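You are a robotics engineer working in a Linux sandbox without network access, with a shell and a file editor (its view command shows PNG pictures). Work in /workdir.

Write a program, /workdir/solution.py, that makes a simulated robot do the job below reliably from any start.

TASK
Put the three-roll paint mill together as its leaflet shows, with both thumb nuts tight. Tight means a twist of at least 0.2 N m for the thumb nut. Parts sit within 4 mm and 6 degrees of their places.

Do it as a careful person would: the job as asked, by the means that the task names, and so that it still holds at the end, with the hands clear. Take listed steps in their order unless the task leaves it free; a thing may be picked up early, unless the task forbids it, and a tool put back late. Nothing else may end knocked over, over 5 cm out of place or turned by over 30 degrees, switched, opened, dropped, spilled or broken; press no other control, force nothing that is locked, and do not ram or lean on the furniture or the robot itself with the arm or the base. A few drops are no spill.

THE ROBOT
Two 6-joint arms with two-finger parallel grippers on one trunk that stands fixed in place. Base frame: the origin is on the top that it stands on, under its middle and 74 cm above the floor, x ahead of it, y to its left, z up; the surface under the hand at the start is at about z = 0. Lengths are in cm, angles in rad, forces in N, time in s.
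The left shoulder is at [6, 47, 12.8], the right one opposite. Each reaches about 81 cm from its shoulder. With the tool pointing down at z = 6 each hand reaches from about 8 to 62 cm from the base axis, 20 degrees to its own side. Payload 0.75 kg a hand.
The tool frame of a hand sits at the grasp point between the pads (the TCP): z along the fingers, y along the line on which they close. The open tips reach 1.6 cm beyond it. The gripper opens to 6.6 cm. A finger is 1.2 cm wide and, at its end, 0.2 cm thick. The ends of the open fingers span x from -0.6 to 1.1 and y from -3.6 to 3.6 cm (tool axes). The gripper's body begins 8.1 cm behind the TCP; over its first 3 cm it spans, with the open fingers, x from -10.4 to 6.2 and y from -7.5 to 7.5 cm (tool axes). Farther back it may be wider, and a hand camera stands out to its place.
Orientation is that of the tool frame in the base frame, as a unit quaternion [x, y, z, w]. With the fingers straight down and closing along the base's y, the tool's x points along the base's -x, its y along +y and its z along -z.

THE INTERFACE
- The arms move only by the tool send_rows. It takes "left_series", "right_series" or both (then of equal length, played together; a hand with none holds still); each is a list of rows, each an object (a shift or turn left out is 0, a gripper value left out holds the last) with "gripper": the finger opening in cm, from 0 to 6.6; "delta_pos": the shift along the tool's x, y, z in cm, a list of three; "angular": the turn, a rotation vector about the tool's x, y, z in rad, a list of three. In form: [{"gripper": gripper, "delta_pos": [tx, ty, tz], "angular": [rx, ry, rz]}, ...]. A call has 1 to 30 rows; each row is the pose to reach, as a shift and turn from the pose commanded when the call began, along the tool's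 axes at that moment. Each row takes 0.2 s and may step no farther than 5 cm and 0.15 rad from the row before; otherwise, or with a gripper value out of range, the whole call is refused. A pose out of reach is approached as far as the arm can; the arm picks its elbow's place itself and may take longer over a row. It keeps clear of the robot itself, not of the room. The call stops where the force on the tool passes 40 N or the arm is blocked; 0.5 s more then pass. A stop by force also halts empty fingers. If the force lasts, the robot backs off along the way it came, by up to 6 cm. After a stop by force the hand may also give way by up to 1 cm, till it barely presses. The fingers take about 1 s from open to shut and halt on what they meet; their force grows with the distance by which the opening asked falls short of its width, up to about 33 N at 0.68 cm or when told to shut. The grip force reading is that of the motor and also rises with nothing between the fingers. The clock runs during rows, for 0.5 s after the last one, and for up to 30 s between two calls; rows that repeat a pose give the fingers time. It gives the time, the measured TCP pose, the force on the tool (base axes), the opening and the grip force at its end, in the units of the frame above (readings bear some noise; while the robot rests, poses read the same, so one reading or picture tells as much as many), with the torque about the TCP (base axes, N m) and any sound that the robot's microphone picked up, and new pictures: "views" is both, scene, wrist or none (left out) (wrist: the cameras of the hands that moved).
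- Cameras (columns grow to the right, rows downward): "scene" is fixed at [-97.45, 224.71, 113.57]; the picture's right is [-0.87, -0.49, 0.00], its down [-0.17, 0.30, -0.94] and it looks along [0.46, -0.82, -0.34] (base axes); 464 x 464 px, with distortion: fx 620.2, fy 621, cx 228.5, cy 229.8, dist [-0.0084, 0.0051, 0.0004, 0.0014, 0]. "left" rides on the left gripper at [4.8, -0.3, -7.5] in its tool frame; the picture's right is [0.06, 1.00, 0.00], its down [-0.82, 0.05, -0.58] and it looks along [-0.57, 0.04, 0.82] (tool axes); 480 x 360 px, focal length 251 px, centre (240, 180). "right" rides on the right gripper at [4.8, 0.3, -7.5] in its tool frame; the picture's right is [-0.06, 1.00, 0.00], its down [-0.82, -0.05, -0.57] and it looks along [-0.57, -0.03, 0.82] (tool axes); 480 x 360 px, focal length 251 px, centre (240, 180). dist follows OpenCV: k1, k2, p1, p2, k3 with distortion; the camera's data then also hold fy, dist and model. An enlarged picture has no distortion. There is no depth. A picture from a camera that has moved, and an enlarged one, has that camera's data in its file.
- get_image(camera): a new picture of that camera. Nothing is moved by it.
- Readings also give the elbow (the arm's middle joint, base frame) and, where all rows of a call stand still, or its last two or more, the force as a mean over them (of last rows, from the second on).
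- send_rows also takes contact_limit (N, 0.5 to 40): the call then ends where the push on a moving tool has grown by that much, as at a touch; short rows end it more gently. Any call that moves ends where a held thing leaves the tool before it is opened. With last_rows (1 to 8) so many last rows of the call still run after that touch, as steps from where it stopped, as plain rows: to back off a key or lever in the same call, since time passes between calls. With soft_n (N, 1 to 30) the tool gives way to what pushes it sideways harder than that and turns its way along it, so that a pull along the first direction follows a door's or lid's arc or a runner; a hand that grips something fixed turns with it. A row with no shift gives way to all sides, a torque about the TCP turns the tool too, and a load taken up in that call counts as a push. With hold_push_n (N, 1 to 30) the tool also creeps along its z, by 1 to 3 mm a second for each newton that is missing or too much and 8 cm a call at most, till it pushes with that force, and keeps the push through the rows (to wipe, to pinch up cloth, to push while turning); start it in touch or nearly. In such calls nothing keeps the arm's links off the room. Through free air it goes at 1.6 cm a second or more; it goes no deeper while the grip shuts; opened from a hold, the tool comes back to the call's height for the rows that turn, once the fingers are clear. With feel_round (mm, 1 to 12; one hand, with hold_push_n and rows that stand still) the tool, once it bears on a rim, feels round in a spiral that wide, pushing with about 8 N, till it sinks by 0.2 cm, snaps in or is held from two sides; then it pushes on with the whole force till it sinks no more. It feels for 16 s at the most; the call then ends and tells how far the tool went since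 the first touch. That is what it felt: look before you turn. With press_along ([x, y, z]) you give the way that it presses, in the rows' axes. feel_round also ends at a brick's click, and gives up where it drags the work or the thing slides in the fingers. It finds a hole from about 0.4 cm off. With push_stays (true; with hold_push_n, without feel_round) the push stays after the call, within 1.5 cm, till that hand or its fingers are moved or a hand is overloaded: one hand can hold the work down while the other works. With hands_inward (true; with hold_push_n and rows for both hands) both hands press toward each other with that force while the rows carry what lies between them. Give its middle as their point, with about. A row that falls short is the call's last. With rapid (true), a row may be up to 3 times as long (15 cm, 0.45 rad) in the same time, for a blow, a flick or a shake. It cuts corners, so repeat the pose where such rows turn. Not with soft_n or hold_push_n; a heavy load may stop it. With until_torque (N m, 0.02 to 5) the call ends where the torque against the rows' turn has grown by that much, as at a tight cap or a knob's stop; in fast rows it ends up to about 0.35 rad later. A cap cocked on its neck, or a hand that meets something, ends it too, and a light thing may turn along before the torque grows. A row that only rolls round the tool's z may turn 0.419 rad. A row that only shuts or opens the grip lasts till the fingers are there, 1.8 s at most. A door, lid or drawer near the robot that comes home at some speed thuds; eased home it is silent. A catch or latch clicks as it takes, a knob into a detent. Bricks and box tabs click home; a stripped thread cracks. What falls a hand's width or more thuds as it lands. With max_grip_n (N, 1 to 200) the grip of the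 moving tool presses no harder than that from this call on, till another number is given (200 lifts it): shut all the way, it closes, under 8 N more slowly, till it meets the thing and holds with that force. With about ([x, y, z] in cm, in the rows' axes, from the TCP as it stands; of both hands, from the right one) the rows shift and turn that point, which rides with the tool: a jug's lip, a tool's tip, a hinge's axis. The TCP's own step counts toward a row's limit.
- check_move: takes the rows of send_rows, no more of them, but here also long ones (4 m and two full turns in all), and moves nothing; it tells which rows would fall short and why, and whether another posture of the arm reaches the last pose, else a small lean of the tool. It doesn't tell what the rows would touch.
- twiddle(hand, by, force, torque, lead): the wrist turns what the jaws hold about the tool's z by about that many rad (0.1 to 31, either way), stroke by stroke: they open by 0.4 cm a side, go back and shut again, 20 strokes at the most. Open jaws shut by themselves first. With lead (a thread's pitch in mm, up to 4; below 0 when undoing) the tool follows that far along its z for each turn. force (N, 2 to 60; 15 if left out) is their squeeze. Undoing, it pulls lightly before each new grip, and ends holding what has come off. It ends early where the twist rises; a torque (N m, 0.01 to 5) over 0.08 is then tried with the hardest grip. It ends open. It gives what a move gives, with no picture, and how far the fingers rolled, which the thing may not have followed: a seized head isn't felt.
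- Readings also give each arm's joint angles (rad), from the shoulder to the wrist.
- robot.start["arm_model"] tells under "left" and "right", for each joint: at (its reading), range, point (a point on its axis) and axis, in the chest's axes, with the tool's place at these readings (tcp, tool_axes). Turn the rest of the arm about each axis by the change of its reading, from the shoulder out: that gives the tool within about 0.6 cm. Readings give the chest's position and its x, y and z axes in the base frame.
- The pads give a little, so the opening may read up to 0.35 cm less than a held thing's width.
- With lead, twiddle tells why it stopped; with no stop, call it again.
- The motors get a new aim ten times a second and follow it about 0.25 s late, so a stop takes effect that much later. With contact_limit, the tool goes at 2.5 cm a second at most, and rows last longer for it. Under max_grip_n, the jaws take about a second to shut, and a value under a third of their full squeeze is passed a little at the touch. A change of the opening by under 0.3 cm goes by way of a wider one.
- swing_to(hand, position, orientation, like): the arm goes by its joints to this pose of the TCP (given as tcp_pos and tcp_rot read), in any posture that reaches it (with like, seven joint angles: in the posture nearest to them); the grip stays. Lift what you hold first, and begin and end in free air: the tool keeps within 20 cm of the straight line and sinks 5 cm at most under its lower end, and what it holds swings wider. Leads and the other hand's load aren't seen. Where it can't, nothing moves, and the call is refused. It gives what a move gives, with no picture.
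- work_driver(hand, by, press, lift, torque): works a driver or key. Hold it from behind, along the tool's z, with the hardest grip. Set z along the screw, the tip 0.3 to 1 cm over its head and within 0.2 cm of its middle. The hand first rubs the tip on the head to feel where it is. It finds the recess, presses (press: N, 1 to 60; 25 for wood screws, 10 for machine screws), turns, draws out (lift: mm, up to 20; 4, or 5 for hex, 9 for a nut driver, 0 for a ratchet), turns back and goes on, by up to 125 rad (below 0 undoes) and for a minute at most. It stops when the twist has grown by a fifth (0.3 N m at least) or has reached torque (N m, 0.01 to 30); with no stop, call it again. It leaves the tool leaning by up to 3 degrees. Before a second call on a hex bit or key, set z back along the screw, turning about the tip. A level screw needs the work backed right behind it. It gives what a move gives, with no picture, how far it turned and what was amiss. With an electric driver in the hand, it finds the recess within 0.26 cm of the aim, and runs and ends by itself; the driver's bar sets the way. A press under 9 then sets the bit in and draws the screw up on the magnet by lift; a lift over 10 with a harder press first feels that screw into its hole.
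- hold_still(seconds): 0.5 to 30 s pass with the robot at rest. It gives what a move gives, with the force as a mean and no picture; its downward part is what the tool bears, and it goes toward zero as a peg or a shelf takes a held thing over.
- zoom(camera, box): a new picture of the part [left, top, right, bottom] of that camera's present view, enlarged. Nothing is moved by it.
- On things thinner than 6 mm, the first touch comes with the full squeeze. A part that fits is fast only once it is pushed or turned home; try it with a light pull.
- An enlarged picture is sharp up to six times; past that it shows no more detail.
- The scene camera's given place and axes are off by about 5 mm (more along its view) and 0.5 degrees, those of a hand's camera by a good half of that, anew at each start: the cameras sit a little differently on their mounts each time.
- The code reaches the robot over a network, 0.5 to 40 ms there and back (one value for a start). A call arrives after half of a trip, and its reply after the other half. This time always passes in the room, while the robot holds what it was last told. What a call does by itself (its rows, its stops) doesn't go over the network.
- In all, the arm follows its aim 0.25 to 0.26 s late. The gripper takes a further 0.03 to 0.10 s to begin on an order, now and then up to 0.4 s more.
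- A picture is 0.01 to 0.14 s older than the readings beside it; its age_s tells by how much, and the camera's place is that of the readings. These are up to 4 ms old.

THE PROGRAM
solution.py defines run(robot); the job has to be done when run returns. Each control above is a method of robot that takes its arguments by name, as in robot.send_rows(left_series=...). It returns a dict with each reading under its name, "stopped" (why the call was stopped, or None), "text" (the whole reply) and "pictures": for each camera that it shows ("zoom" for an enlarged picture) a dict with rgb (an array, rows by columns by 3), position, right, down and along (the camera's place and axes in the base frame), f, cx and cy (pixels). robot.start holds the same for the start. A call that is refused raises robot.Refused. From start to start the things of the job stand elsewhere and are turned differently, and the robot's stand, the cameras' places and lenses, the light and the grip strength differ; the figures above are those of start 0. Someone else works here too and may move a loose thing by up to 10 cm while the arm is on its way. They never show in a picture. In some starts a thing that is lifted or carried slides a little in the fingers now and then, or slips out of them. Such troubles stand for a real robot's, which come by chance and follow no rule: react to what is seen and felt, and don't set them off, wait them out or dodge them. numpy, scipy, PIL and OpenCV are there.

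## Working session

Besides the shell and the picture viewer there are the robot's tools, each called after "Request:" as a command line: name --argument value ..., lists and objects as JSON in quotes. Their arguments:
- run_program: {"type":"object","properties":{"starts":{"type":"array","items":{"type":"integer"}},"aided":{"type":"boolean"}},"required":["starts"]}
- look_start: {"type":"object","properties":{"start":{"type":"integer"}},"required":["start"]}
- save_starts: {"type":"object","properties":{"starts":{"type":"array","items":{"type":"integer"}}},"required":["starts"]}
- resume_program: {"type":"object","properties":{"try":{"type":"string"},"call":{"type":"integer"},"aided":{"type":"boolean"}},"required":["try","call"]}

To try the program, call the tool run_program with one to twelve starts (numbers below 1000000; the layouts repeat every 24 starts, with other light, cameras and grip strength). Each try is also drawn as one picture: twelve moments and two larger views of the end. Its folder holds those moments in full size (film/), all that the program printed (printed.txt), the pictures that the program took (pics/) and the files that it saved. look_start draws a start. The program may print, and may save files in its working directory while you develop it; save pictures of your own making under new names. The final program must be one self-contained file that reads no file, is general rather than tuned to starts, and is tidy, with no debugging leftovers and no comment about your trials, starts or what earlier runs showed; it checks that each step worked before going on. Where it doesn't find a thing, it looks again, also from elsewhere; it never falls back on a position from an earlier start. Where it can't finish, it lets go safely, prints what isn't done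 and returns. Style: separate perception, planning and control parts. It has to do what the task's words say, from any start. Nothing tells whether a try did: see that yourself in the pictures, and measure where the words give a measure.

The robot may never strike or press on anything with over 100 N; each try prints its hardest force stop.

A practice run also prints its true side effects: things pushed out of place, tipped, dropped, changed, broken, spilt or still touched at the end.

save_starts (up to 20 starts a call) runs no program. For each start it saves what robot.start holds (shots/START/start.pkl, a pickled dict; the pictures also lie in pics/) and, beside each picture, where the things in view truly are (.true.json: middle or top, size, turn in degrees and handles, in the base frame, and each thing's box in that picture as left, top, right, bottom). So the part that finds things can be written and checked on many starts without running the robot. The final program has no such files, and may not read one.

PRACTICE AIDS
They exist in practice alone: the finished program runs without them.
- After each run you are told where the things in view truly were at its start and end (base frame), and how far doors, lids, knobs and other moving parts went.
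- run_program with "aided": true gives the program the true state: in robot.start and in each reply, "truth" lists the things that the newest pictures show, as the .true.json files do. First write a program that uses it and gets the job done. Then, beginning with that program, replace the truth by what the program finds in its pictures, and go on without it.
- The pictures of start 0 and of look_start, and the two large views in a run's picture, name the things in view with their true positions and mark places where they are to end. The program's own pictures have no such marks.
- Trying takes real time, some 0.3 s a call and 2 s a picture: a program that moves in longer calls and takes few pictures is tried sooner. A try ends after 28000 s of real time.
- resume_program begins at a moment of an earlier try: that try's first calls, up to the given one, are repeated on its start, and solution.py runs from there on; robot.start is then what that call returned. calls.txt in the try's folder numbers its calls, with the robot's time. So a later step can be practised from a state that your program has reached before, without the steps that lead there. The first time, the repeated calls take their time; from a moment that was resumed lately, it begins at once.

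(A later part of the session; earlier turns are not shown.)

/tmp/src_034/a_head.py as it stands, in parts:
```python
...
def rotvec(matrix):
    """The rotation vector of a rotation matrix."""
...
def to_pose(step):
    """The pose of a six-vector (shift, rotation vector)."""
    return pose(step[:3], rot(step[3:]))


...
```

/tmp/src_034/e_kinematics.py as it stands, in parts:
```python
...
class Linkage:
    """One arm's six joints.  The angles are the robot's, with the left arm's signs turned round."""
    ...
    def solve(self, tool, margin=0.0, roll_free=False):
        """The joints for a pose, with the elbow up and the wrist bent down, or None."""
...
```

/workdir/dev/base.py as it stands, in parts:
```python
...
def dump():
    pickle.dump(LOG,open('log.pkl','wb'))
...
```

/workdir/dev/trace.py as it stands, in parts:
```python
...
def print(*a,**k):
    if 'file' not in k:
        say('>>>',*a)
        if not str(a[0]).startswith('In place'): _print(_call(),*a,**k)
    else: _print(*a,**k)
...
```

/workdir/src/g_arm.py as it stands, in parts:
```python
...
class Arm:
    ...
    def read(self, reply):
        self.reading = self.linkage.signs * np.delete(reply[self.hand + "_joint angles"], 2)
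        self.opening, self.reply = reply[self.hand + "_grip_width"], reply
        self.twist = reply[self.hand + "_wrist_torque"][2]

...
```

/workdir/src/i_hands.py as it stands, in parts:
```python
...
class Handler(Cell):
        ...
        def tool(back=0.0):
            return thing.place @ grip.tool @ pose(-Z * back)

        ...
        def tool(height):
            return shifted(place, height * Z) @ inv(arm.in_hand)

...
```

```bash
cd /workdir && cat src/d_vision.py; cat dev/build.py dev/rec.py dev/trace.py dev/ck.sh dev/off.py dev/ed.py dev/dls.py dev/lag.py; ls dev runs
```

```text
# ======================================================================================
# Perception: fitting shapes to pictures
# ======================================================================================

# What each material looks like: its blueness (B - R) / (B + R), and its log brightness
# against the table's (nan where it varies too much to tell).
BLUENESS = np.array([0, 0.55, -0.65, 0.05, 0, 0, -0.42, 0, 0, np.nan])
BRIGHTNESS = np.array([0, -0.9, np.nan, -0.5, np.nan, -1.7, -0.6, np.nan, np.nan, np.nan])
SHADING = 0.45
GLARING_BRASS = (250, 205, 70)  # stands in where a highlight has bleached brass to a pale yellow


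class View:
    """One picture of a hand camera, white-balanced, with its lens.  `fingers` is their shape and
    pose in the camera: what they cover is left out."""

    def __init__(self, picture, gains=(1, 1, 1), fingers=None):
        self.picture, self.fingers = picture, fingers
        self.f, self.centre = picture["f"], np.array([picture["cx"] - 0.5, picture["cy"] - 0.5])
        self.raw = picture["rgb"].astype(np.float32) * np.array(gains, np.float32)
        glare = (picture["rgb"][..., :2].min(2) > 248) & (picture["rgb"][..., 2] < 248)
        self.raw[glare & (self.raw[..., 2] < 0.95 * self.raw[..., 1])] = GLARING_BRASS
        self.rgb = cv2.GaussianBlur(self.raw, (0, 0), 0.7)
        self.up = np.array([picture[axis][2] for axis in ("right", "down", "along")])
        self.clear = np.ones(self.rgb.shape[:2], np.uint8)
        for solid in fingers[0].solids if fingers else ():
            outline = cv2.convexHull(self.project(apply(fingers[1], solid.corners)).round().astype(np.int32))
            cv2.fillConvexPoly(self.clear, outline, 0)
        self.clear = cv2.erode(self.clear, np.ones((3, 3)), iterations=2 + int(self.f / 250), borderValue=0)

    def project(self, points):
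        return self.centre + self.f * points[..., :2] / np.maximum(points[..., 2:], 1e-3)

    def rays(self, pixels):
        return np.concatenate([(pixels - self.centre) / self.f, np.ones(pixels.shape[:-1] + (1,))], -1)

    def grid(self, stride):
        rows, columns = self.clear.shape
        return np.stack(np.meshgrid(np.arange(0, columns, stride), np.arange(0, rows, stride)), -1)

    def holds(self, pixels):
        index = np.clip(pixels + 0.5, 0, np.array(self.clear.shape[::-1]) - 1).astype(int)
        return self.clear[index[..., 1], index[..., 0]] > 0


def read_at(image, pixels):
    """Bilinear values of an image at a 2-D array of pixels."""
    return cv2.remap(image, pixels.astype(np.float32), None, cv2.INTER_LINEAR, borderMode=cv2.BORDER_REPLICATE)


def looks(rgb):
    """Blueness and log brightness, along the last axis."""
    red, blue = rgb[..., 0], rgb[..., 2]
    return np.stack([(blue - red) / (blue + red + 20), np.log((red + rgb[..., 1] + blue) / 3 + 8)], -1)


def cast_scene(scene, rays):
    """First hits of camera rays in a scene, which is a list of (shape, pose in the camera)."""
    depth, material, normal = np.full(len(rays), np.inf), np.full(len(rays), TABLE), np.zeros((len(rays), 3))
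    directions = unit(rays)
    for shape, place in scene:
        centre = apply(place, shape.centre)
        along = directions @ centre
        index = np.flatnonzero(centre @ centre - np.maximum(along, 0) ** 2 < shape.radius ** 2)
        if len(index):
            d, m, n = shape.cast(inv(place)[:3, 3], rays[index] @ place[:3, :3])
            nearer = d < depth[index]
            index = index[nearer]
            depth[index], material[index], normal[index] = d[nearer], m[nearer], n[nearer] @ place[:3, :3].T
    return depth, material, normal


class Edges:
    """The edges of a shape that a view should show, and the materials on their two sides."""

    def __init__(self, shape, place, view, others=(), spacing=4.0):
        rows = shape.edges(inv(place)[:3, 3])
        seen = apply(place, rows[:, :3])
        pixels = view.project(seen)
        along = view.project(seen + EDGE_STEP * rows[:, 3:6] @ place[:3, :3].T) - pixels
        length = np.linalg.norm(along, axis=1)
        usable = (seen[:, 2] > 2) & view.holds(pixels)
        turn = np.floor(np.cumsum(np.where(usable, np.minimum(length / spacing, 1), 0)))
        index = np.flatnonzero(usable & (np.diff(turn, prepend=0) > 0))
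        along = unit(along[index])
        pixels, normals, depth = pixels[index], np.column_stack([-along[:, 1], along[:, 0]]), seen[index, 2]

        rays = view.rays(pixels + np.array([-0.6, 0.6, -2.2, 2.2])[:, None, None] * normals).reshape(-1, 3)
        d, m, n = (a.reshape(4, len(index), *a.shape[1:]) for a in cast_scene([(shape, place), *others], rays))
        broad = (m[:2] == m[2:]).all(0)
        d, m, n = np.minimum(d[:2], 1e3), m[:2], n[:2]
        slack = 0.1 + 2.0 * np.sqrt(depth / view.f)
        own = np.abs(d - depth) < slack
        in_sight = own.any(0) & (d.min(0) > depth - slack)
        crease = (n[0] * n[1]).sum(1) < 0.8
        step = np.abs(d[0] - d[1]) > slack + 0.1
        keep = in_sight & broad & ((m[0] != m[1]) | crease | step) & (m != GRANITE).any(0)
        self.view, self.index = view, index[keep]
        self.points, self.normals, self.trust = rows[self.index, :3], normals[keep], rows[self.index, 6]
        self.pixels, m, n = pixels[keep], m[:, keep], n[:, keep]

        # The changes of tint, light and roughness that are due from one side to the other.
        shade = BRIGHTNESS[m] + SHADING * (n @ view.up - 1) * (m != TABLE)
        self.tint_due, self.light_due = (np.nan_to_num(a[1] - a[0])[:, None] for a in (BLUENESS[m], shade))
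        self.rough_due = ((m[1] == GRANITE) * 1.0 - (m[0] == GRANITE))[:, None]
        self.own_tint, self.open_side = BLUENESS[m][:, :, None], np.isin(m, (TABLE, HOLE))[:, :, None]
        self.taps = np.arange(-3, 4) if self.rough_due.any() else np.array([-3, 0, 3])
        self.tap_step = np.where(self.rough_due[:, 0] != 0, np.maximum(0.15 * view.f / depth[keep], 1.2), 0.5)

    def __len__(self):
        return len(self.points)

    def sample(self, pixels):
        """Mean colour and its scatter along each edge's direction (axis 0), at some pixels for each."""
        along = self.tap_step[:, None, None] * self.normals[:, None, ::-1] * [1, -1]
        colours = np.stack([read_at(self.view.rgb, pixels + k * along) for k in self.taps])
        return np.dstack([colours.mean(0), 3 * colours[..., 1].std(0) * np.abs(self.rough_due)])

    def likeness(self, before, after):
        """How well the samples on the two sides of a line suit each edge, from 0 to 1."""
        tint, light = np.moveaxis(looks(np.stack([before, after])), -1, 0)
        rough = np.stack([side[..., 3] / (3 * side[..., 1] + 25) + 0.02 for side in (before, after)])
        astray = np.where(self.open_side, 0, np.maximum(np.abs(tint - self.own_tint) - 0.12, 0))
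        tint, light = tint[1] - tint[0], light[1] - light[0]
        tinted = np.abs(self.tint_due) > 0.3
        by_tint = np.where(tinted, 2.2 * tint / np.where(tinted, self.tint_due, 1) - 0.2,
                           self.open_side.any(0) * (np.abs(tint) - 0.1) / 0.15)
        by_light = np.clip((np.abs(light) - 0.02) / 0.16, 0, 1) * np.where(
            light * np.sign(self.light_due) > 0, 1, np.clip(1.3 - 2 * np.abs(self.light_due), 0, 1))
        by_rough = 1.3 - 2 * (rough[0] / rough[1]) ** self.rough_due
        smooth_outside = np.clip(1.7 - 12 * np.where(self.rough_due > 0, rough[0], rough[1]), 0, 1)
        other_cue = np.where(tinted, 0, np.maximum(by_light * smooth_outside, by_rough))
        return np.clip(np.maximum(by_tint, other_cue), 0, 1) * np.exp(-(astray ** 2).sum(0) / 0.3 ** 2)

    def search(self, reach, count=4):
        """The best few places along each edge's normal where the picture has such an edge."""
        steps = np.arange(-reach - 2, reach + 3)
        line = self.pixels[:, None] + steps[:, None] * self.normals[:, None]
        samples = self.sample(line)
        slope = np.linalg.norm(samples[:, 2:] - samples[:, :-2], axis=2)
        left, middle, right = slope[:, :-2], slope[:, 1:-1], slope[:, 2:]
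        peak = (middle > left) & (middle >= right) & self.view.holds(line[:, 2:-2])
        quality = peak * self.likeness(samples[:, :-4], samples[:, 4:])
        quality *= 0.5 + 0.5 * middle / ((middle * (quality > 0.2)).max(1, keepdims=True) + 1e-6).clip(middle)
        offset = steps[2:-2] + 0.5 * (left - right) / np.minimum(left - 2 * middle + right, -1e-6)
        best = np.argsort(-quality, axis=1)[:, :count]
        self.quality = np.take_along_axis(quality, best, 1)
        self.offsets = np.where(self.quality > 0, np.take_along_axis(offset, best, 1), 0)

    def slide(self, reach, stride=2):
        """The best shift of all edges together, within reach pixels."""
        steps = np.arange(-reach, reach + 1, stride)
        shifts = np.stack(np.meshgrid(steps, steps), -1).reshape(-1, 2)
        middle, half = self.pixels[:, None] + shifts, stride * self.normals[:, None]
        likeness = self.likeness(self.sample(middle - half), self.sample(middle + half))
        return shifts[(self.trust @ (likeness * self.view.holds(middle))).argmax()]

    def jacobian(self, place):
        """How far each edge moves along its normal for a small step of the shape."""
        seen = apply(place, self.points)
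        pull = np.column_stack([self.normals, -(self.normals * seen[:, :2]).sum(1) / seen[:, 2]])
        pull = (pull * self.view.f / seen[:, 2:]) @ place[:3, :3]
        return np.hstack([pull, np.cross(self.points, pull)])


class Fit:
    """A shape's pose in the camera, its covariance, and the share of its edges that were found."""

    def __init__(self, place, covariance, score=0.0, count=0):
        self.place, self.covariance, self.score, self.count = place, covariance, score, count


EDGE_NOISE = 2.0


def fit_shape(shape, guess, covariance, views, others=(), start=None, reaches=(10, 5, 3)):
    """Pull a shape's edges onto those of the views.  guess and covariance are the prior."""
    place, prior = (guess if start is None else start), np.linalg.inv(covariance)
    result = Fit(place, covariance)
    for reach in reaches:
        edges = [e for e in (Edges(shape, place, view, others) for view in views) if len(e)]
        if sum(map(len, edges)) < 8:
            return Fit(place, covariance)
        for e in edges:
            e.search(reach)
        jacobian = np.vstack([e.jacobian(place) for e in edges])
        offsets, quality = np.vstack([e.offsets for e in edges]), np.vstack([e.quality for e in edges])
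        trust = np.concatenate([e.trust for e in edges])
        pull, step = prior @ to_step(inv(place) @ guess), np.zeros(6)
        for width in np.geomspace(0.6 * reach, max(0.6, 0.15 * reach), 8):
            vote = quality * np.exp(-0.5 * ((offsets - (jacobian @ step)[:, None]) / width) ** 2)
            total = vote.sum(1)
            weight = trust * total / (total + 0.15) / EDGE_NOISE ** 2
            aim = (vote * offsets).sum(1) / (total + 1e-9)
            information = prior + jacobian.T @ (weight[:, None] * jacobian)
            step = np.linalg.solve(information, pull + jacobian.T @ (weight * aim))
        found = (np.minimum(2 * quality, 1) * np.exp(-0.5 * ((offsets - (jacobian @ step)[:, None]) / 1.2) ** 4)).max(1)
        place = place @ to_pose(step)
        result = Fit(place, np.linalg.inv(information), found @ trust / trust.sum(), trust.sum())
    return result


def seek_shape(shape, guess, covariance, views, others=()):
    """fit_shape for a guess that may be far off: it also tries sliding the edges over the first view."""
    view, centre = views[0], apply(guess, shape.centre)
    doubt = carry(covariance, pose(-shape.centre))
    reach = 2.5 * view.f / np.linalg.norm(centre) * np.sqrt(np.linalg.eigvalsh(doubt[:3, :3]).max())
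    near = fit_shape(shape, guess, covariance, views, others, reaches=(7, 4, 3))
    edges = Edges(shape, guess, view, others if reach < 12 else (), spacing=6.0)
    if reach < 5 or len(edges) < 8:
        return near
    shift = edges.slide(2 * int(np.clip(reach / 2, 2, 18)))
    before, after = unit(view.rays(view.project(centre) + np.array([(0, 0), shift])))
    far = fit_shape(shape, guess, covariance, views, others, pose(rotation=rot(np.cross(before, after))) @ guess, (8, 5, 3))
    return far if far.score > near.score + 0.02 else near


def white_balance(pictures):
    """Gains that make the bench grey, from one camera's pictures: it fills most of the pale parts
    of them that lie near the robot."""
    pale = [np.ones((1, 3))]
    for picture in pictures:
        view = View(picture)
        colours = cv2.blur(view.raw, (5, 5))[::4, ::4].reshape(-1, 3)
        ground = meet_level(camera_pose(picture), view.rays(view.grid(4)), 0).reshape(-1, 3)
        pale.append(colours[(colours.min(1) > 90) & (colours.max(1) < 245) & (colours.min(1) > 0.7 * colours.max(1))
                            & (np.abs(ground[:, 0] - 24) < 22) & (np.abs(ground[:, 1]) < 60)])
    pale = np.vstack(pale)
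    return np.median(pale.mean(1, keepdims=True) / pale, axis=0)


def camera_pose(picture):
    u, _, vt = np.linalg.svd(np.column_stack([picture["right"], picture["down"], picture["along"]]))
    return pose(picture["position"], u @ vt)


def meet_level(camera, rays, height):
    """Where a camera's rays meet a level plane."""
    rays = rays @ camera[:3, :3].T
    return camera[:3, 3] + rays * (height - camera[2, 3]) / np.minimum(rays[..., 2:], -1e-3)
import sys,glob
src=''.join(open(f).read().rstrip('\n')+'\n\n\n' for f in sorted(glob.glob('/workdir/src/*.py'))).rstrip('\n')+'\n'
for f in sys.argv[1:]: src+='\n\n'+open('/workdir/dev/'+f+'.py').read()
open('/workdir/solution.py','w').write(src)
import pickle, time, traceback
np.set_printoptions(suppress=True, precision=2, linewidth=200)
LOG=[]; TRUTH={}; NOTES=[]
class Recorder:
    def __init__(s, robot):
        s._r=robot; s.start=robot.start; s.Refused=robot.Refused; s._keep('start',{},robot.start)
    def _keep(s,name,kw,r):
        d={k:v for k,v in r.items() if k!='pictures'}
        d['pictures']={c:{k:v for k,v in p.items() if k!='rgb'} for c,p in (r.get('pictures') or {}).items()}
        LOG.append((name,kw,d))
        for t in r.get('truth') or []:
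            c=np.array(t['centre']); L=TRUTH.setdefault(t['name'],[])
            if t['name'] in('bearing comb','thumb nut'): L[:]=[o for o in L if np.linalg.norm(c-o['centre'])>1.5]+[t]
            else: L[:]=[t]
    def __getattr__(s,name):
        def call(**kw):
            r=getattr(s._r,name)(**kw); s._keep(name,kw,r); return r
        return call
def note(tag,**kw): NOTES.append((len(LOG)-1,tag,kw))
TRUE_NAMES={'two-gear roll':'two-gear roll','brass-gear roll':'brass-gear roll','black-gear roll':'black-gear roll','bearing comb':'bearing comb','thumb nut':'thumb nut','hopper':'steel hopper','apron chute':'steel apron chute','crank':'roll mill crank'}
def true_pose(kind,t):
    return pose(t['centre'],rot(Z*np.radians(t['yaw']+(90 if kind is not CRANK else -90))))@pose(-kind.shape.centre)
def last_truth(kind,near=None):
    L=[t for t in LOG[-1][2].get('truth') or [] if t['name']==TRUE_NAMES[kind.name]]
    if near is not None: L.sort(key=lambda t:np.linalg.norm(np.array(t['centre'])-near))
    return L[0] if L else None
def fmt(p): return '%s %s'%(p[:3,3],np.degrees(rotvec(p[:3,:3])).round(1))
def recorded(f):
    def run(robot):
        t=time.process_time()
        try: f(Recorder(robot))
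        except Exception: print(traceback.format_exc()[-330:]); open('error.txt','w').write(traceback.format_exc())
        finally: pickle.dump((LOG,NOTES),open('log.pkl','wb')); print('cpu %.0f'%(time.process_time()-t))
    return run
import sys
def _t(name,near=None):
    L=[t for t in LOG[-1][2].get('truth') or [] if t['name']==TRUE_NAMES[name]]
    if near is not None: L.sort(key=lambda t:np.linalg.norm(np.array(t['centre'])-near))
    return ('%s y%d t%d'%(L[0]['centre'],L[0]['yaw'],L[0]['tilt']) if L else '-')
def _call(): return len(LOG)-1+BASE[0]
BASE=[0]; OUT=open('trace.txt','w',buffering=1)
def say(*a): print('%d'%_call(),*a,file=OUT)
_print=print
def print(*a,**k):
    if 'file' not in k:
        say('>>>',*a)
        if not str(a[0]).startswith('In place'): _print(_call(),*a,**k)
    else: _print(*a,**k)
def wrap_method(cls,name,after=None,before=None):
    f=getattr(cls,name)
    def g(self,*a,**k):
        b=before(self,*a,**k) if before else None
        r=f(self,*a,**k)
        if after: after(self,r,b,*a,**k)
        return r
    setattr(cls,name,g)
def yawof(k,p): return wrap(heading(p)-(np.pi/2 if k is not CRANK else -np.pi/2))/DEG
LAST=[None]
_seek=seek_shape
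def seek_shape(shape,guess,cov,views,others=(),**kw):
    f=_seek(shape,guess,cov,views,others,**kw); LAST[0]=(shape,guess,f,others,f.place.copy()); return f
def lastfit(tag):
    shape,guess,f,others,pl=LAST[0]; d=to_step(inv(guess@pose(shape.centre))@pl@pose(shape.centre))
    names={k.shape:k.name for k in LEAFLET_ORDER}; names.update({FRAME:'frame',POST:'post'})
    note('fit',tag2=tag,shape=names.get(shape),guess=guess,place=pl,others=[(names[s],p) for s,p in others if s in names],**VIEW[0])
    return 's%.2f n%d d%s %s'%(f.score,f.count,d[:3],np.degrees(d[3:]).round(1))
VIEW=[None]
def _looked(arm,s,b,*a,**k):
    s.call=len(LOG)-len(s.views); VIEW[0]=dict(call=s.call,nviews=len(s.views),gains=arm.gains,opening=arm.opening,mount=arm.calibration.mount(arm.hand),camera=s.camera())
wrap_method(Arm,'look',_looked)
def _sent(arm,r,b,*a,**k):
    if r: say('   STOP',arm.reply['stopped'][:60],arm.reply[arm.hand+'_wrist_force'])
    for key,v in arm.reply.items():
        if key not in START[0] and key not in ('truth','pictures') and 'allow a turn' not in key and 'mean' not in key and not key.startswith('stop'): say('   NOTE',key[:80],str(v)[:90])
wrap_method(Arm,'send',_sent)
wrap_method(Cell,'fit_frame',lambda c,r,b,arm,s,least=0.45,seen_at=None: least<0.4 and say('   frame',r,lastfit('frame')))
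wrap_method(Cell,'survey',lambda c,r,b,*a: say('SURVEY',[(t.kind.name[:5],t.centre.round().tolist()) for t in c.world.loose()],c.calibration.state[:3]))
def _refind(c,r,b,th,sights,reach):
    if reach==16 or not r or gap(b,th.place)[0]>1.5: say('  refind' if reach==16 else '  neighbour',th.kind.name,r,'m%.2f'%MERIT[0],th.centre,'y%d'%yawof(th.kind,th.place),'moved %.1f'%gap(b,th.place)[0],'true',_t(th.kind.name,th.centre))
MERIT=[0]
wrap_method(Pattern,'search',lambda p,r,b,*a,**k: MERIT.__setitem__(0,r.merit if r else 0))
wrap_method(Cell,'refind',_refind,lambda c,th,*a: th.place.copy())
wrap_method(Handler,'measure',lambda c,p,b,arm,th,d: say('   measure',lastfit('measure'),'a%.2f'%AGREE[0],*(['NONE','true',_t(th.kind.name,th.centre)] if p is None else [apply(p,th.kind.shape.centre),'y%d'%yawof(th.kind,p),'true',_t(th.kind.name,apply(p,th.kind.shape.centre))])))
AGREE=[0]; wrap_method(Sight,'agreement',lambda s,r,b,*a: AGREE.__setitem__(0,r[0]))
def _held(c,r,b,arm,d,swung=False):
    k=arm.held.kind; p=arm.tool@arm.in_hand; e=apply(p,k.shape.centre); say('   held',lastfit('held'),'w',arm.opening,e,'y%d'%yawof(k,p),'true',_t(k.name,e))
wrap_method(Handler,'fit_held',_held)
wrap_method(Handler,'take',None,lambda c,th,t: say('TAKE',th.kind.name,t.arm.hand,'slant %d'%(slant(th.place@t.grip.tool)/DEG),'at',apply(t.grip.tool,(0.4,0,1.6)),'open',t.opening,'cost %.1f'%t.cost,'out',np.array(t.way_out).round(1).tolist()))
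wrap_method(Handler,'push_home',None,lambda c,arm,seat,short: say(' SEAT short %.1f'%short,arm.joints))
wrap_method(Arm,'settle',lambda arm,r,b,t,tol,*a,**k: gap(arm.tool,t)[0]>1.5*tol and say('    unsettled %.2f'%tol,(arm.tool-t)[:3,3],arm.joints))
wrap_method(Handler,'set_down',None,lambda c,arm,p: say(' SET DOWN',p[:3,3]))
wrap_method(Handler,'misfit',lambda c,r,b,*a: say('   misfit left %.2f across %.2f angle %.1f'%(r[0],r[1],r[2]/DEG)))
AIM=[None]
wrap_method(Handler,'feel_in',lambda *a: AIM.__setitem__(0,None),lambda c,arm,aim,*a: AIM.__setitem__(0,aim))
wrap_method(Job,'recover',None,lambda c: AIM.__setitem__(0,None))
wrap_method(Arm,'trace',lambda arm,r,b,poses,**k: AIM[0] is not None and say('    rub' if len(poses)>5 else '    push',(poses[-1]@arm.in_hand-AIM[0])[:3,3],'->',(arm.tool@arm.in_hand-AIM[0])[:3,3],arm.reply[arm.hand+'_wrist_force']))
wrap_method(Fitter,'stroke',lambda c,r,b,arm,axis,hold,roll,**k: k and say('   stroke h%.1f'%(axis[2,3]-COMB_TOP),'q6 %.2f'%arm.joints[5],(arm.tool@inv(hold)-axis)[:3,3],'w',arm.opening,'T',arm.twist,arm.reply[arm.hand+'_wrist_force']))
wrap_method(Fitter,'tightness',lambda c,r,b,arm: say('  tightness %.2f'%r))
def _ck(c,kind,seat=None):
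    n=sum(t.seat is not None for t in c.world.things); w=c.world
    if any(a.held for a in c.arms) or (n,kind) in DONE: return
    DONE.add((n,kind))
    pickle.dump(dict(start=START[0],state=c.calibration.state,cov=c.calibration.covariance,post=w.post,leaf=w.leaflet,clutter=w.clutter.__dict__,
        things=[(t.kind.name,t.place,t.seat) for t in w.things],arms=[(a.slack,a.reply,a.gains) for a in c.arms],call=_call()),open(f'ck{n}{"" if kind else "c"}.pkl','wb'))
    say('CHECKPOINT',n,'call',_call())
Job.ATTEMPTS=4
DONE=set(); START=[None]
wrap_method(Job,'mount',None,_ck); wrap_method(Job,'clear_frame',None,lambda c:_ck(c,None))
def restore(robot,path):
    d=pickle.load(open('/workdir/runs/'+path+'.pkl','rb')); robot.start=START[0]=d['start']; c=Job(robot); BASE[0]=d['call']; w=c.world
    c.calibration.state,c.calibration.covariance=d['state'],d['cov']; w.post=d['post']; w.frame_found=True; w.leaflet=d['leaf']; w.clutter=Clutter.__new__(Clutter); w.clutter.__dict__=d['clutter']
    for n,p,s in d['things']:
        t=Thing([k for k in LEAFLET_ORDER if k.name==n][0],p); t.seat=s; w.things.append(t)
    for a,(sl,rep,g) in zip(c.arms,d['arms']): a.slack=sl; a.read(rep); a.gains=g
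    return c
_run=run
@recorded
def run(robot):
    START[0]=robot.start; _run(robot)
#!/bin/bash
# dev/ck.sh RUN N [extra tails] : build a solution.py that goes on from a checkpoint
echo "CK='$1/ck$2'" > /workdir/dev/ckname.py; r=$1; n=$2; shift; shift
cd /workdir; python3 dev/build.py rec trace ckname res "$@"; grep "CHECKPOINT ${n%c} " runs/$r/trace.txt
import glob,pickle,json,sys,os,time
for _f in sorted(glob.glob('/workdir/src/*.py'))+['/workdir/dev/rec.py']: exec(compile(open(_f).read(),_f,'exec'))
from PIL import Image
class Run:
    def __init__(s,name):
        s.dir=f"/workdir/runs/{name}"; s.log,s.notes=pickle.load(open(s.dir+'/log.pkl','rb'))
        s.files=sorted(glob.glob(s.dir+'/pics/*.png'),key=lambda f:int(os.path.basename(f).split('_')[0]))
        s.files=s.files[len(s.log[0][2]['pictures']):]
        s.index={}; k=0
        for i,(n,kw,r) in enumerate(s.log):
            if i==0: continue
            for c in sorted(r['pictures']): s.index[i,c]=s.files[k] if k<len(s.files) else None; k+=1
    def pic(s,i):
        c,p=list(s.log[i][2]['pictures'].items())[0]; return dict(p,rgb=np.array(Image.open(s.index[i,c]).convert('RGB')))
    def reply(s,i):
        r=dict(s.log[i][2]); r['pictures']={c:dict(p,rgb=np.array(Image.open(s.index[i,c] if i else f'{s.dir}/pics/000_{c}.png').convert('RGB'))) for c,p in r['pictures'].items()}; return r
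    def truth(s,i,name): return [(t['centre'],t['yaw'],t['tilt']) for t in s.log[i][2].get('truth') or [] if name in t['name']]
def draw(view,items,others=(),scale=1,rot180=True):
    im=np.clip(view.raw,0,255).astype(np.uint8)
    if scale!=1: im=cv2.resize(im,None,fx=scale,fy=scale,interpolation=cv2.INTER_CUBIC)
    for k,(shape,place) in enumerate(items):
        e=Edges(shape,place,view,list(others)+[x for j,x in enumerate(items) if j!=k])
        if not len(e): continue
        e.search(3)
        ok=((e.quality>0.3)&(np.abs(e.offsets)<1.3)).any(1)
        for p,o in zip(e.pixels,ok):
            cv2.circle(im,tuple(int(round(v)) for v in ((p+0.5)*scale-0.5)*8),8,(0,255,0) if o else (255,0,0),-1,cv2.LINE_AA,3)
    return np.ascontiguousarray(im[::-1,::-1]) if rot180 else im
def save(ims,cols,out='/tmp/m0.png',scale=1):
    h=max(i.shape[0] for i in ims); w=max(i.shape[1] for i in ims); rows=(len(ims)+cols-1)//cols
    M=np.zeros((rows*h,cols*w,3),np.uint8)
    for k,i in enumerate(ims): M[k//cols*h:k//cols*h+i.shape[0],k%cols*w:k%cols*w+i.shape[1]]=i
    if scale!=1: M=cv2.resize(M,None,fx=scale,fy=scale,interpolation=cv2.INTER_AREA)
    Image.fromarray(M).save(out)
def show(R,calls,cols=3,scale=1):
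    ims=[]
    for i in calls:
        im=np.ascontiguousarray(R.pic(i)['rgb'][::-1,::-1]); cv2.putText(im,str(i),(5,20),0,0.7,(255,0,0),2); ims.append(im)
    save(ims,cols,scale=scale)
KINDS={k.name:k for k in LEAFLET_ORDER}
class Fake: pass
def offline(path):
    d=pickle.load(open('/workdir/runs/'+path+'.pkl','rb')); robot=Fake(); robot.start=d['start']; c=Job(robot); w=c.world
    c.calibration.state,c.calibration.covariance=d['state'],d['cov']; w.post=d['post']; w.frame_found=True; w.leaflet=d['leaf']; w.clutter=Clutter.__new__(Clutter); w.clutter.__dict__=d['clutter']
    for n,p,s in d['things']:
        t=Thing(KINDS[n],p); t.seat=s; w.things.append(t)
    for a,(sl,rep,g) in zip(c.arms,d['arms']): a.slack=sl; a.read(rep); a.gains=g
    return c
def armat(R,c,i):
    hand=R.log[i][1]['camera']; arm=c.left if hand=='left' else c.right
    while hand+'_joint angles' not in R.log[i][2]: i-=1
    arm.read(R.log[i][2]); return arm
def fits(R,calls,tags=None,cols=3,base=0,scale=1):
    ims=[]; shapes={k.name:k.shape for k in LEAFLET_ORDER}; shapes.update(frame=FRAME,post=POST)
    for c in calls:
        for i,t,n in R.notes:
            if t=='fit' and i+base==c and (tags is None or n['tag2'] in tags):
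                v=View(R.pic(n['call']),n['gains'],(finger_shape(round(n['opening'],1)),inv(n['mount'])))
                im=draw(v,[(shapes[n['shape']],n['place'])],[(shapes[a],p) for a,p in n['others']],scale=scale); cv2.putText(im,'%d %s'%(c,n['tag2']),(5,20),0,0.7,(255,255,0),2); ims.append(im)
    save(ims,cols)
def sub(f,a,b,n=1):
    f=f if '/' in f else 'src/'+f
    s=open(f).read(); assert s.count(a)>=1,(f,a)
    if n==1: assert s.count(a)==1,(f,a,s.count(a))
    open(f,'w').write(s.replace(a,b))
def between(f,a,b,new):
    f=f if '/' in f else 'src/'+f
    s=open(f).read(); i=s.index(a); j=s.index(b,i) if b else len(s); open(f,'w').write(s[:i]+new+s[j:])
exec(open('/workdir/dev/fric.py').read().split("if __name__")[0])
def jac(L,q,w):
    T=L.tool(q); return np.column_stack([np.r_[(L.tool(q+1e-5*u)[:3,3]-T[:3,3])*0.01,w*rotvec(L.tool(q+1e-5*u)[:3,:3]@T[:3,:3].T)]/1e-5 for u in np.eye(6)])
runs=('034_start0','034_start2','034_start9','034_start16','034_start15','036_start1','036_start3','036_start5','036_start10')
if __name__=='__main__':
  G=[]
  for run in runs:
    D=data(run); log,_=pickle.load(open(f'/workdir/runs/{run}/log.pkl','rb'))
    for h in ('left','right'):
        L=Linkage(log[0][2],h); S=[x for x in D if x[0]==h and x[5]>5.3]
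        G.append((run+h,np.array([x[2] for x in S]),np.array([x[3] for x in S]),np.array([x[4] for x in S]),np.array([jac(L,x[2],1) for x in S]),np.array([x[1] for x in S])))
  pickle.dump(G,open('/tmp/G.pkl','wb'))
exec(open('/workdir/dev/off.py').read())
def lags(run,h,a,b):
    log,_=pickle.load(open(f'/workdir/runs/{run}/log.pkl','rb'))
    L=Linkage(log[0][2],h); rd=lambda r:L.signs*np.delete(r[h+'_joint angles'],2)
    q=rd(log[0][2]); cmd=L.tool(q); qc=q
    for i,(n,kw,r) in enumerate(log):
        if n!='send_rows' or h+'_series' not in kw: continue
        P=[cmd@to_pose(np.r_[x.get('delta_pos',[0,0,0]),x.get('angular',[0,0,0])]) for x in kw[h+'_series']]; cmd=P[-1]; q1=rd(r)
        if r['stopped']: cmd=L.tool(q1)
        Q=L.solve(cmd)
        if Q is None: continue
        if a<=i<=b: print(i,len(P),'dcmd',((Q-qc)*1e3).round()[:5].astype(int),'dread',((q1-q)*1e3).round()[:5].astype(int),'lag',((Q-q1)*1e3).round()[:5].astype(int),'z',r[h+'_tcp_pos'][2])
        q,qc=q1,Q
lags(sys.argv[1],sys.argv[2],int(sys.argv[3]),int(sys.argv[4]))
dev:
ba0.py
base.py
build.py
cal2.py
cal_finger.py
cal_frame.py
cal_kin0.py
cal_kin1.py
cal_parts.py
ck.sh
ckname.py
dls.py
e1.py
e2.py
ed.py
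f.py
frameP.pkl
fric.py
kin0.pkl
lag.py
mont.py
off.py
plan_all.py
rec.py
res.py
shapes0.py
stitch.py
surv.py
tools.py
trace.py
v.py
why.py
x1.py
x2.py
x3.py
x_end.py
x_guard.py
x_play.py
x_sing.py

runs:
002_start1
003_start0
004_start0
005_start0
006_start0
007_start0
007_start8
008_start3
008_start8
009_start8
010_start0
011_start0
012_start0
013_start0
014_start0
015_start0
016_start0
017_start0
018_start0
019_start0
020_start0
021_start0
022_start0
023_start0
024_start16
024_start2
024_start3
024_start9
025_start0
025_start1
025_start10
025_start14
025_start15
025_start16
025_start19
025_start2
025_start3
025_start4
025_start5
025_start9
026_start0
027_start1
028_start1
029_start1
030_start1
031_start0
031_start2
031_start5
031_start9
032_start0
033_start0
034_start0
034_start10
034_start15
034_start16
034_start2
034_start3
034_start4
034_start9
035_start16
035_start2
036_start1
036_start10
036_start3
036_start5
037_start5
```

```bash
cd /workdir && cat dev/fric.py && cat dev/x_sing.py && head -50 runs/037_start5/out.txt; nproc
```

```text
exec(open('/workdir/dev/off.py').read())
def data(run):
    log,_=pickle.load(open(f'/workdir/runs/{run}/log.pkl','rb')); out=[]
    for h in ('left','right'):
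        L=Linkage(log[0][2],h); rd=lambda r:L.signs*np.delete(r[h+'_joint angles'],2)
        q=rd(log[0][2]); cmd=L.tool(q); qc=q; d=np.zeros(6)
        for i,(n,kw,r) in enumerate(log):
            if n!='send_rows' or h+'_series' not in kw: continue
            P=[cmd@to_pose(np.r_[x.get('delta_pos',[0,0,0]),x.get('angular',[0,0,0])]) for x in kw[h+'_series']]; cmd=P[-1]
            q1=rd(r)
            if r['stopped'] or any('out of reach' in k for k in r): cmd=L.tool(q1); q=qc=q1; continue
            Q=[L.solve(p) for p in P]
            if any(x is None for x in Q): q=q1; continue
            Q=np.array([qc]+Q); mono=(np.abs(Q[-1]-Q[max(0,len(Q)-6)])>0.9*np.abs(np.diff(Q[max(0,len(Q)-6):],axis=0)).sum(0))
            dirn=np.sign(Q[-1]-Q[max(0,len(Q)-6)])*mono*(np.abs(Q[-1]-Q[max(0,len(Q)-6)])>0.035)
            out.append((h,i,q1,Q[-1]-q1,dirn,r[h+'_grip_width'],cmd[2,3])); q,qc=q1,Q[-1]
    return out
if __name__=='__main__':
  for run in ('034_start0','034_start2','034_start9','034_start16'):
    D=data(run)
    for h in ('left','right'):
        S=[x for x in D if x[0]==h and x[5]>6.4]; q=np.array([x[2] for x in S]); e=np.array([x[3] for x in S]); d=np.array([x[4] for x in S])
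        t2=np.sin(q[:,1]+q[:,2]); t1=np.sin(q[:,1]+0.1)+0.8*t2; s=run[4:]+h[0]
        for j,t in ((0,0*t1),(1,t1),(2,t2),(4,0*t1)):
            m=d[:,j]!=0; A=np.column_stack([np.ones(len(t)),t,d[:,j],d[:,j]*t])[m]; c=np.linalg.lstsq(A,e[m,j]*1e3,rcond=None)[0]; res=e[m,j]*1e3-A@c
            s+=' | j%d n%d %s sd%.1f'%(j,m.sum(),c.round(1),1.48*np.median(np.abs(res)))
        print(s)
@recorded
def run(robot):
    c=Job(robot); a=c.left; f=open('out.txt','w'); L=a.linkage
    a.travel([a.parking],4.5)
    q0=np.array([-0.75,0.62,0.65,0.0,1.75,0.4]); a.travel([q0],4.5)
    def raw(d,n=2):
        R=T[0][:3,:3]; a.send([{"delta_pos":(R.T@np.array(d)).tolist()}]*n); T[0]=shifted(T[0],d)
        print(np.array(d),n,'cmd',((L.solve(T[0])-q0)*1e3).round()[[1,2,4]].astype(int),'read',((a.reading-q0)*1e3).round()[[1,2,4]].astype(int),'z %.2f'%a.tool[2,3],file=f)
    T=[L.tool(a.reading+a.slack)]
    for k in range(3): raw((0,0,0))
    raw((0,0,0),10)
    for k in range(14): raw((0,0,-0.2))
    for k in range(14): raw((0,0,0.2))
    u=rot(Z*-0.75)[:,0]
    for k in range(12): raw(-0.06*u)
    for k in range(12): raw(0.06*u)
    for k in range(4):
        raw(-0.6*u); raw(0.6*u)
    f.close()
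[0 0 0] 2 cmd [ 8 -7  4] read [10 -6  6] z 22.47
[0 0 0] 2 cmd [ 8 -7  4] read [10 -6  6] z 22.47
[0 0 0] 2 cmd [ 8 -7  4] read [10 -6  6] z 22.47
[0 0 0] 10 cmd [ 8 -7  4] read [10 -6  6] z 22.47
[ 0.   0.  -0.2] 2 cmd [ 4  7 -7] read [10 -6 -1] z 22.49
[ 0.   0.  -0.2] 2 cmd [  0  21 -17] read [ 10  11 -17] z 22.00
[ 0.   0.  -0.2] 2 cmd [ -4  35 -27] read [ 10  20 -22] z 21.73
[ 0.   0.  -0.2] 2 cmd [ -7  48 -36] read [ 10  34 -33] z 21.32
[ 0.   0.  -0.2] 2 cmd [-11  61 -46] read [  8  50 -45] z 20.95
[ 0.   0.  -0.2] 2 cmd [-14  74 -55] read [  8  67 -55] z 20.44
[ 0.   0.  -0.2] 2 cmd [-17  86 -64] read [  8  67 -59] z 20.45
[ 0.   0.  -0.2] 2 cmd [-20  98 -73] read [  8  76 -66] z 20.18
[ 0.   0.  -0.2] 2 cmd [-23 109 -82] read [  7  95 -80] z 19.67
[ 0.   0.  -0.2] 2 cmd [-25 120 -91] read [  7  95 -80] z 19.67
[ 0.   0.  -0.2] 2 cmd [-27 131 -99] read [  7  95 -83] z 19.67
[ 0.   0.  -0.2] 2 cmd [ -30  142 -108] read [  7 114 -95] z 19.10
[ 0.   0.  -0.2] 2 cmd [ -32  152 -116] read [   7  120 -102] z 18.92
[ 0.   0.  -0.2] 2 cmd [ -34  163 -124] read [   1  137 -115] z 18.74
[0.  0.  0.2] 2 cmd [ -32  152 -116] read [   0  137 -113] z 18.79
[0.  0.  0.2] 2 cmd [ -30  142 -108] read [   0  137 -109] z 18.78
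[0.  0.  0.2] 2 cmd [-27 131 -99] read [  0 127 -95] z 19.07
[0.  0.  0.2] 2 cmd [-25 120 -91] read [  0 125 -92] z 19.12
[0.  0.  0.2] 2 cmd [-23 109 -82] read [  0 114 -85] z 19.46
[0.  0.  0.2] 2 cmd [-20  98 -73] read [  0  88 -69] z 20.24
[0.  0.  0.2] 2 cmd [-17  86 -64] read [  0  80 -61] z 20.47
[0.  0.  0.2] 2 cmd [-14  74 -55] read [  0  64 -48] z 20.95
[0.  0.  0.2] 2 cmd [-11  61 -46] read [  0  57 -41] z 21.15
[0.  0.  0.2] 2 cmd [ -7  48 -36] read [  0  50 -34] z 21.36
[0.  0.  0.2] 2 cmd [ -4  35 -27] read [  1  31 -24] z 21.87
[0.  0.  0.2] 2 cmd [  0  21 -17] read [  3  22 -19] z 22.03
[0.  0.  0.2] 2 cmd [ 4  7 -7] read [12 -2 -1] z 22.26
[0.  0.  0.2] 2 cmd [ 8 -7  4] read [14 -9  6] z 22.35
[-0.04  0.04 -0.  ] 2 cmd [4 0 0] read [ 14 -11   6] z 22.41
[-0.04  0.04 -0.  ] 2 cmd [ 0  8 -3] read [ 14 -11   6] z 22.41
[-0.04  0.04 -0.  ] 2 cmd [-4 15 -6] read [14 -9  6] z 22.35
[-0.04  0.04 -0.  ] 2 cmd [ -8  22 -10] read [14 -9  6] z 22.35
[-0.04  0.04 -0.  ] 2 cmd [-13  30 -13] read [14 -9  6] z 22.35
[-0.04  0.04 -0.  ] 2 cmd [-17  37 -16] read [14 -9  4] z 22.36
[-0.04  0.04 -0.  ] 2 cmd [-21  44 -19] read [14 -1 -1] z 22.12
[-0.04  0.04 -0.  ] 2 cmd [-24  51 -22] read [14 17 -8] z 21.58
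[-0.04  0.04 -0.  ] 2 cmd [-28  57 -25] read [12 17 -8] z 21.69
[-0.04  0.04 -0.  ] 2 cmd [-32  64 -28] read [ 12  25 -13] z 21.45
[-0.04  0.04 -0.  ] 2 cmd [-36  71 -30] read [ 12  25 -13] z 21.45
[-0.04  0.04 -0.  ] 2 cmd [-40  77 -33] read [  1  43 -19] z 21.49
[ 0.04 -0.04  0.  ] 2 cmd [-36  71 -30] read [  1  43 -19] z 21.49
[ 0.04 -0.04  0.  ] 2 cmd [-32  64 -28] read [  1  38 -15] z 21.64
[ 0.04 -0.04  0.  ] 2 cmd [-28  57 -25] read [  1  29 -10] z 21.90
[ 0.04 -0.04  0.  ] 2 cmd [-24  51 -22] read [  1  29 -10] z 21.90
[ 0.04 -0.04  0.  ] 2 cmd [-21  44 -19] read [  1  27 -10] z 21.97
[ 0.04 -0.04  0.  ] 2 cmd [-17  37 -16] read [ 1 18 -5] z 22.23
2
```

```bash
cd /workdir && cat > dev/obs.py <<'EOF'
exec(open('/workdir/dev/off.py').read())
runs=('034_start0','034_start2','034_start9','034_start16','034_start15','036_start1','036_start3','036_start5','036_start10')
def jac(L,q):
    T=L.tool(q); return np.column_stack([np.r_[(L.tool(q+1e-5*u)[:3,3]-T[:3,3])*0.01,rotvec(L.tool(q+1e-5*u)[:3,:3]@T[:3,:3].T)]/1e-5 for u in np.eye(6)])
def build():
    S=[]
    for run in runs:
        log,_=pickle.load(open(f'/workdir/runs/{run}/log.pkl','rb'))
        for h in ('left','right'):
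            L=Linkage(log[0][2],h); rd=lambda r:L.signs*np.delete(r[h+'_joint angles'],2)
            q=rd(log[0][2]); cmd=L.tool(q); qc=q; seq=[]
            for i,(n,kw,r) in enumerate(log):
                if n!='send_rows' or h+'_series' not in kw: continue
                P=[cmd@to_pose(np.r_[x.get('delta_pos',[0,0,0]),x.get('angular',[0,0,0])]) for x in kw[h+'_series']]; cmd=P[-1]; q1=rd(r)
                Q=[L.solve(p,roll_free=True) for p in P]
                if r['stopped'] or any('out of reach' in k for k in r) or any(x is None for x in Q):
                    if r['stopped']: cmd=L.tool(q1)
                    q=qc=q1; seq.append(None); continue
                seq.append(dict(i=i,q0=q,c0=qc,Q=np.array(Q),q1=q1,J0=jac(L,q),J=jac(L,q1),w=r[h+'_grip_width'],z=cmd[2,3],f=r[h+'_wrist_force']))
                q,qc=q1,Q[-1]
            S.append((run+h,seq))
    pickle.dump(S,open('/tmp/S.pkl','wb')); return S
S=pickle.load(open('/tmp/S.pkl','rb')) if os.path.exists('/tmp/S.pkl') else build()
def evaluate(lam,w,playf,mode,biasf=lambda q:0,verbose=False,alpha=1.0):
    E=[]
    W=np.r_[1,1,1,w,w,w][:,None]
    def Pm(J):
        A=(W*J).T@(W*J); return np.linalg.solve(A+lam**2*np.eye(6),A) if lam else np.eye(6)
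    for name,seq in S:
        s=np.zeros(6)
        for m in seq:
            if m is None: s=np.zeros(6); continue
            P0,P=Pm(m['J0']),Pm(m['J']); play=playf(m['q1']); q=m['q0'].copy()
            b=s-P0@(m['c0']-q)-biasf(q)+biasf(m['q1'])
            for c in m['Q'][-6:]:
                for _ in range(60):
                    t=P@(c-q)+b; d=t-t.clip(-play,play)
                    q=q+d
                    if np.abs(d).max()<5e-5: break
            pred=P@(c-q)+b; meas=P@(c-m['q1'])+b
            if mode=='clip': s=meas.clip(-play,play)
            elif mode=='model': s=pred.clip(-play,play)
            elif mode=='edge':
                moved=m['q1']-m['q0']; s=meas.clip(-play,play)
                edge=(np.abs(pred)>0.98*play)&(np.abs(moved)>0.003)
                s=np.where(edge,s+alpha*(pred-s),s)
            step=np.linalg.norm(m['J'][:3]@(m['Q'][-1]-m['c0']))*100
            e=m['J'][:3]@(m['q1']-q)*100
            if m['w']>4.8 and step>0.02: E.append((m['q1'][2],step,np.linalg.norm(e),abs(e[2])))
    E=np.array(E); out=''
    for a,b_ in ((0,0.9),(0.9,1.3),(1.3,4)):
        for lo,hi in ((0,1.5),(1.5,5)):
            k=(E[:,0]>a)&(E[:,0]<b_)&(E[:,1]>lo)&(E[:,1]<hi); out+=' n%d %.2f/%.2f |'%(k.sum(),np.median(E[k,2]),np.percentile(E[k,2],90))
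    return out
cur=lambda q: np.array([4, np.interp(q[1], (-0.3, 0, 0.35), (7.5, 11, 13)), 7.5, 3, 2.5, 4.5]) * 1e-3
if __name__=='__main__':
    for mode in ('clip','model','edge'): print('cur',mode,evaluate(0,1,cur,mode))
    for lam,w in ((0.1,1),(0.1,0.3),(0.07,0.3)):
        for mode in ('clip','edge'):
            print(lam,w,mode,evaluate(lam,w,lambda q:np.array([3.5,8.3,3.3,2,1.2,5])*1e-3,mode))
EOF
time python3 dev/obs.py
```

```text
cur clip  n94 0.32/0.60 | n78 0.38/0.87 | n194 0.20/0.42 | n105 0.28/0.77 | n286 0.17/0.32 | n309 0.21/0.44 |
cur model  n94 0.21/0.40 | n78 0.27/0.58 | n194 0.15/0.33 | n105 0.18/0.38 | n286 0.15/0.28 | n309 0.17/0.30 |
cur edge  n94 0.23/0.47 | n78 0.28/0.57 | n194 0.17/0.40 | n105 0.18/0.41 | n286 0.16/0.31 | n309 0.17/0.29 |
0.1 1 clip  n94 0.38/0.71 | n78 0.37/0.90 | n194 0.26/0.53 | n105 0.37/0.81 | n286 0.25/0.44 | n309 0.25/0.57 |
0.1 1 edge  n94 0.30/0.64 | n78 0.37/0.74 | n194 0.23/0.45 | n105 0.26/0.69 | n286 0.21/0.38 | n309 0.22/0.47 |
0.1 0.3 clip  n94 0.37/0.71 | n78 0.35/0.92 | n194 0.26/0.53 | n105 0.35/0.84 | n286 0.25/0.44 | n309 0.25/0.59 |
0.1 0.3 edge  n94 0.31/0.64 | n78 0.36/0.77 | n194 0.24/0.46 | n105 0.27/0.73 | n286 0.21/0.39 | n309 0.23/0.50 |
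0.07 0.3 clip  n94 0.37/0.76 | n78 0.38/0.88 | n194 0.26/0.52 | n105 0.34/0.76 | n286 0.25/0.45 | n309 0.24/0.59 |
0.07 0.3 edge  n94 0.29/0.63 | n78 0.35/0.76 | n194 0.22/0.44 | n105 0.27/0.64 | n286 0.21/0.40 | n309 0.23/0.50 |
real	0m20.196s
user	0m20.309s
sys	0m0.064s
```

```bash
cd /workdir && cat > /tmp/o2.py <<'EOF'
exec(open('/workdir/dev/obs.py').read().split("if __name__")[0])
load=lambda q: np.sin(q[1]+0.1)+0.8*np.sin(q[1]+q[2])
for lam,w in ((0,1),(0.07,0.3),(0.1,0.3),(0.13,0.3)):
  for name,pf in (('cur',cur),('new',lambda q:np.array([3.5,8.3+5*(load(q)-1),3.3,2,1.2,5])*1e-3),('mid',lambda q:np.array([4,9.5+5*(load(q)-1),5,2.5,2,4.5])*1e-3)):
    for g in (0,-15e-3):
        print(lam,w,name,g,evaluate(lam,w,pf,'model',lambda q:np.array([0,-g*load(q),0,0,0,0])))
EOF
time python3 /tmp/o2.py
```

```text
0 1 cur 0  n94 0.21/0.40 | n78 0.27/0.58 | n194 0.15/0.33 | n105 0.18/0.38 | n286 0.15/0.28 | n309 0.17/0.30 |
0 1 cur -0.015  n94 0.21/0.40 | n78 0.25/0.60 | n194 0.15/0.33 | n105 0.18/0.38 | n286 0.15/0.28 | n309 0.16/0.29 |
0 1 new 0  n94 0.23/0.40 | n78 0.24/0.49 | n194 0.16/0.34 | n105 0.22/0.44 | n286 0.19/0.34 | n309 0.21/0.43 |
0 1 new -0.015  n94 0.23/0.40 | n78 0.24/0.50 | n194 0.16/0.33 | n105 0.21/0.44 | n286 0.18/0.34 | n309 0.21/0.42 |
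0 1 mid 0  n94 0.21/0.39 | n78 0.24/0.49 | n194 0.13/0.30 | n105 0.18/0.38 | n286 0.14/0.27 | n309 0.18/0.32 |
0 1 mid -0.015  n94 0.21/0.39 | n78 0.22/0.46 | n194 0.14/0.30 | n105 0.18/0.36 | n286 0.14/0.27 | n309 0.18/0.32 |
0.07 0.3 cur 0  n94 0.24/0.46 | n78 0.34/0.59 | n194 0.19/0.42 | n105 0.20/0.39 | n286 0.16/0.30 | n309 0.17/0.31 |
0.07 0.3 cur -0.015  n94 0.24/0.46 | n78 0.33/0.59 | n194 0.19/0.42 | n105 0.19/0.39 | n286 0.16/0.30 | n309 0.17/0.31 |
0.07 0.3 new 0  n94 0.27/0.53 | n78 0.32/0.55 | n194 0.18/0.38 | n105 0.25/0.55 | n286 0.18/0.35 | n309 0.22/0.46 |
0.07 0.3 new -0.015  n94 0.27/0.53 | n78 0.32/0.55 | n194 0.18/0.38 | n105 0.24/0.54 | n286 0.18/0.35 | n309 0.22/0.45 |
0.07 0.3 mid 0  n94 0.24/0.47 | n78 0.34/0.56 | n194 0.17/0.39 | n105 0.21/0.46 | n286 0.14/0.29 | n309 0.19/0.34 |
0.07 0.3 mid -0.015  n94 0.24/0.47 | n78 0.32/0.57 | n194 0.17/0.38 | n105 0.20/0.47 | n286 0.14/0.29 | n309 0.18/0.34 |
0.1 0.3 cur 0  n94 0.26/0.52 | n78 0.39/0.77 | n194 0.20/0.53 | n105 0.22/0.49 | n286 0.17/0.37 | n309 0.18/0.33 |
0.1 0.3 cur -0.015  n94 0.26/0.52 | n78 0.38/0.76 | n194 0.20/0.52 | n105 0.21/0.49 | n286 0.17/0.36 | n309 0.18/0.32 |
0.1 0.3 new 0  n94 0.27/0.51 | n78 0.34/0.62 | n194 0.20/0.49 | n105 0.23/0.63 | n286 0.19/0.38 | n309 0.21/0.47 |
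0.1 0.3 new -0.015  n94 0.27/0.51 | n78 0.32/0.63 | n194 0.20/0.48 | n105 0.23/0.64 | n286 0.19/0.38 | n309 0.21/0.46 |
0.1 0.3 mid 0  n94 0.26/0.51 | n78 0.35/0.73 | n194 0.19/0.46 | n105 0.21/0.53 | n286 0.16/0.33 | n309 0.19/0.36 |
0.1 0.3 mid -0.015  n94 0.26/0.51 | n78 0.33/0.71 | n194 0.19/0.46 | n105 0.21/0.54 | n286 0.15/0.33 | n309 0.18/0.35 |
0.13 0.3 cur 0  n94 0.28/0.64 | n78 0.43/0.91 | n194 0.21/0.75 | n105 0.23/0.53 | n286 0.18/0.46 | n309 0.19/0.37 |
0.13 0.3 cur -0.015  n94 0.28/0.64 | n78 0.41/0.91 | n194 0.21/0.75 | n105 0.24/0.53 | n286 0.18/0.45 | n309 0.19/0.35 |
0.13 0.3 new 0  n94 0.27/0.55 | n78 0.37/0.74 | n194 0.21/0.60 | n105 0.22/0.72 | n286 0.18/0.38 | n309 0.21/0.46 |
0.13 0.3 new -0.015  n94 0.27/0.55 | n78 0.37/0.74 | n194 0.21/0.60 | n105 0.21/0.73 | n286 0.18/0.38 | n309 0.21/0.46 |
0.13 0.3 mid 0  n94 0.26/0.57 | n78 0.35/0.79 | n194 0.20/0.61 | n105 0.21/0.63 | n286 0.16/0.38 | n309 0.19/0.37 |
0.13 0.3 mid -0.015  n94 0.26/0.57 | n78 0.36/0.77 | n194 0.20/0.61 | n105 0.20/0.64 | n286 0.16/0.38 | n309 0.19/0.36 |
real	0m18.972s
user	0m19.101s
sys	0m0.060s
```

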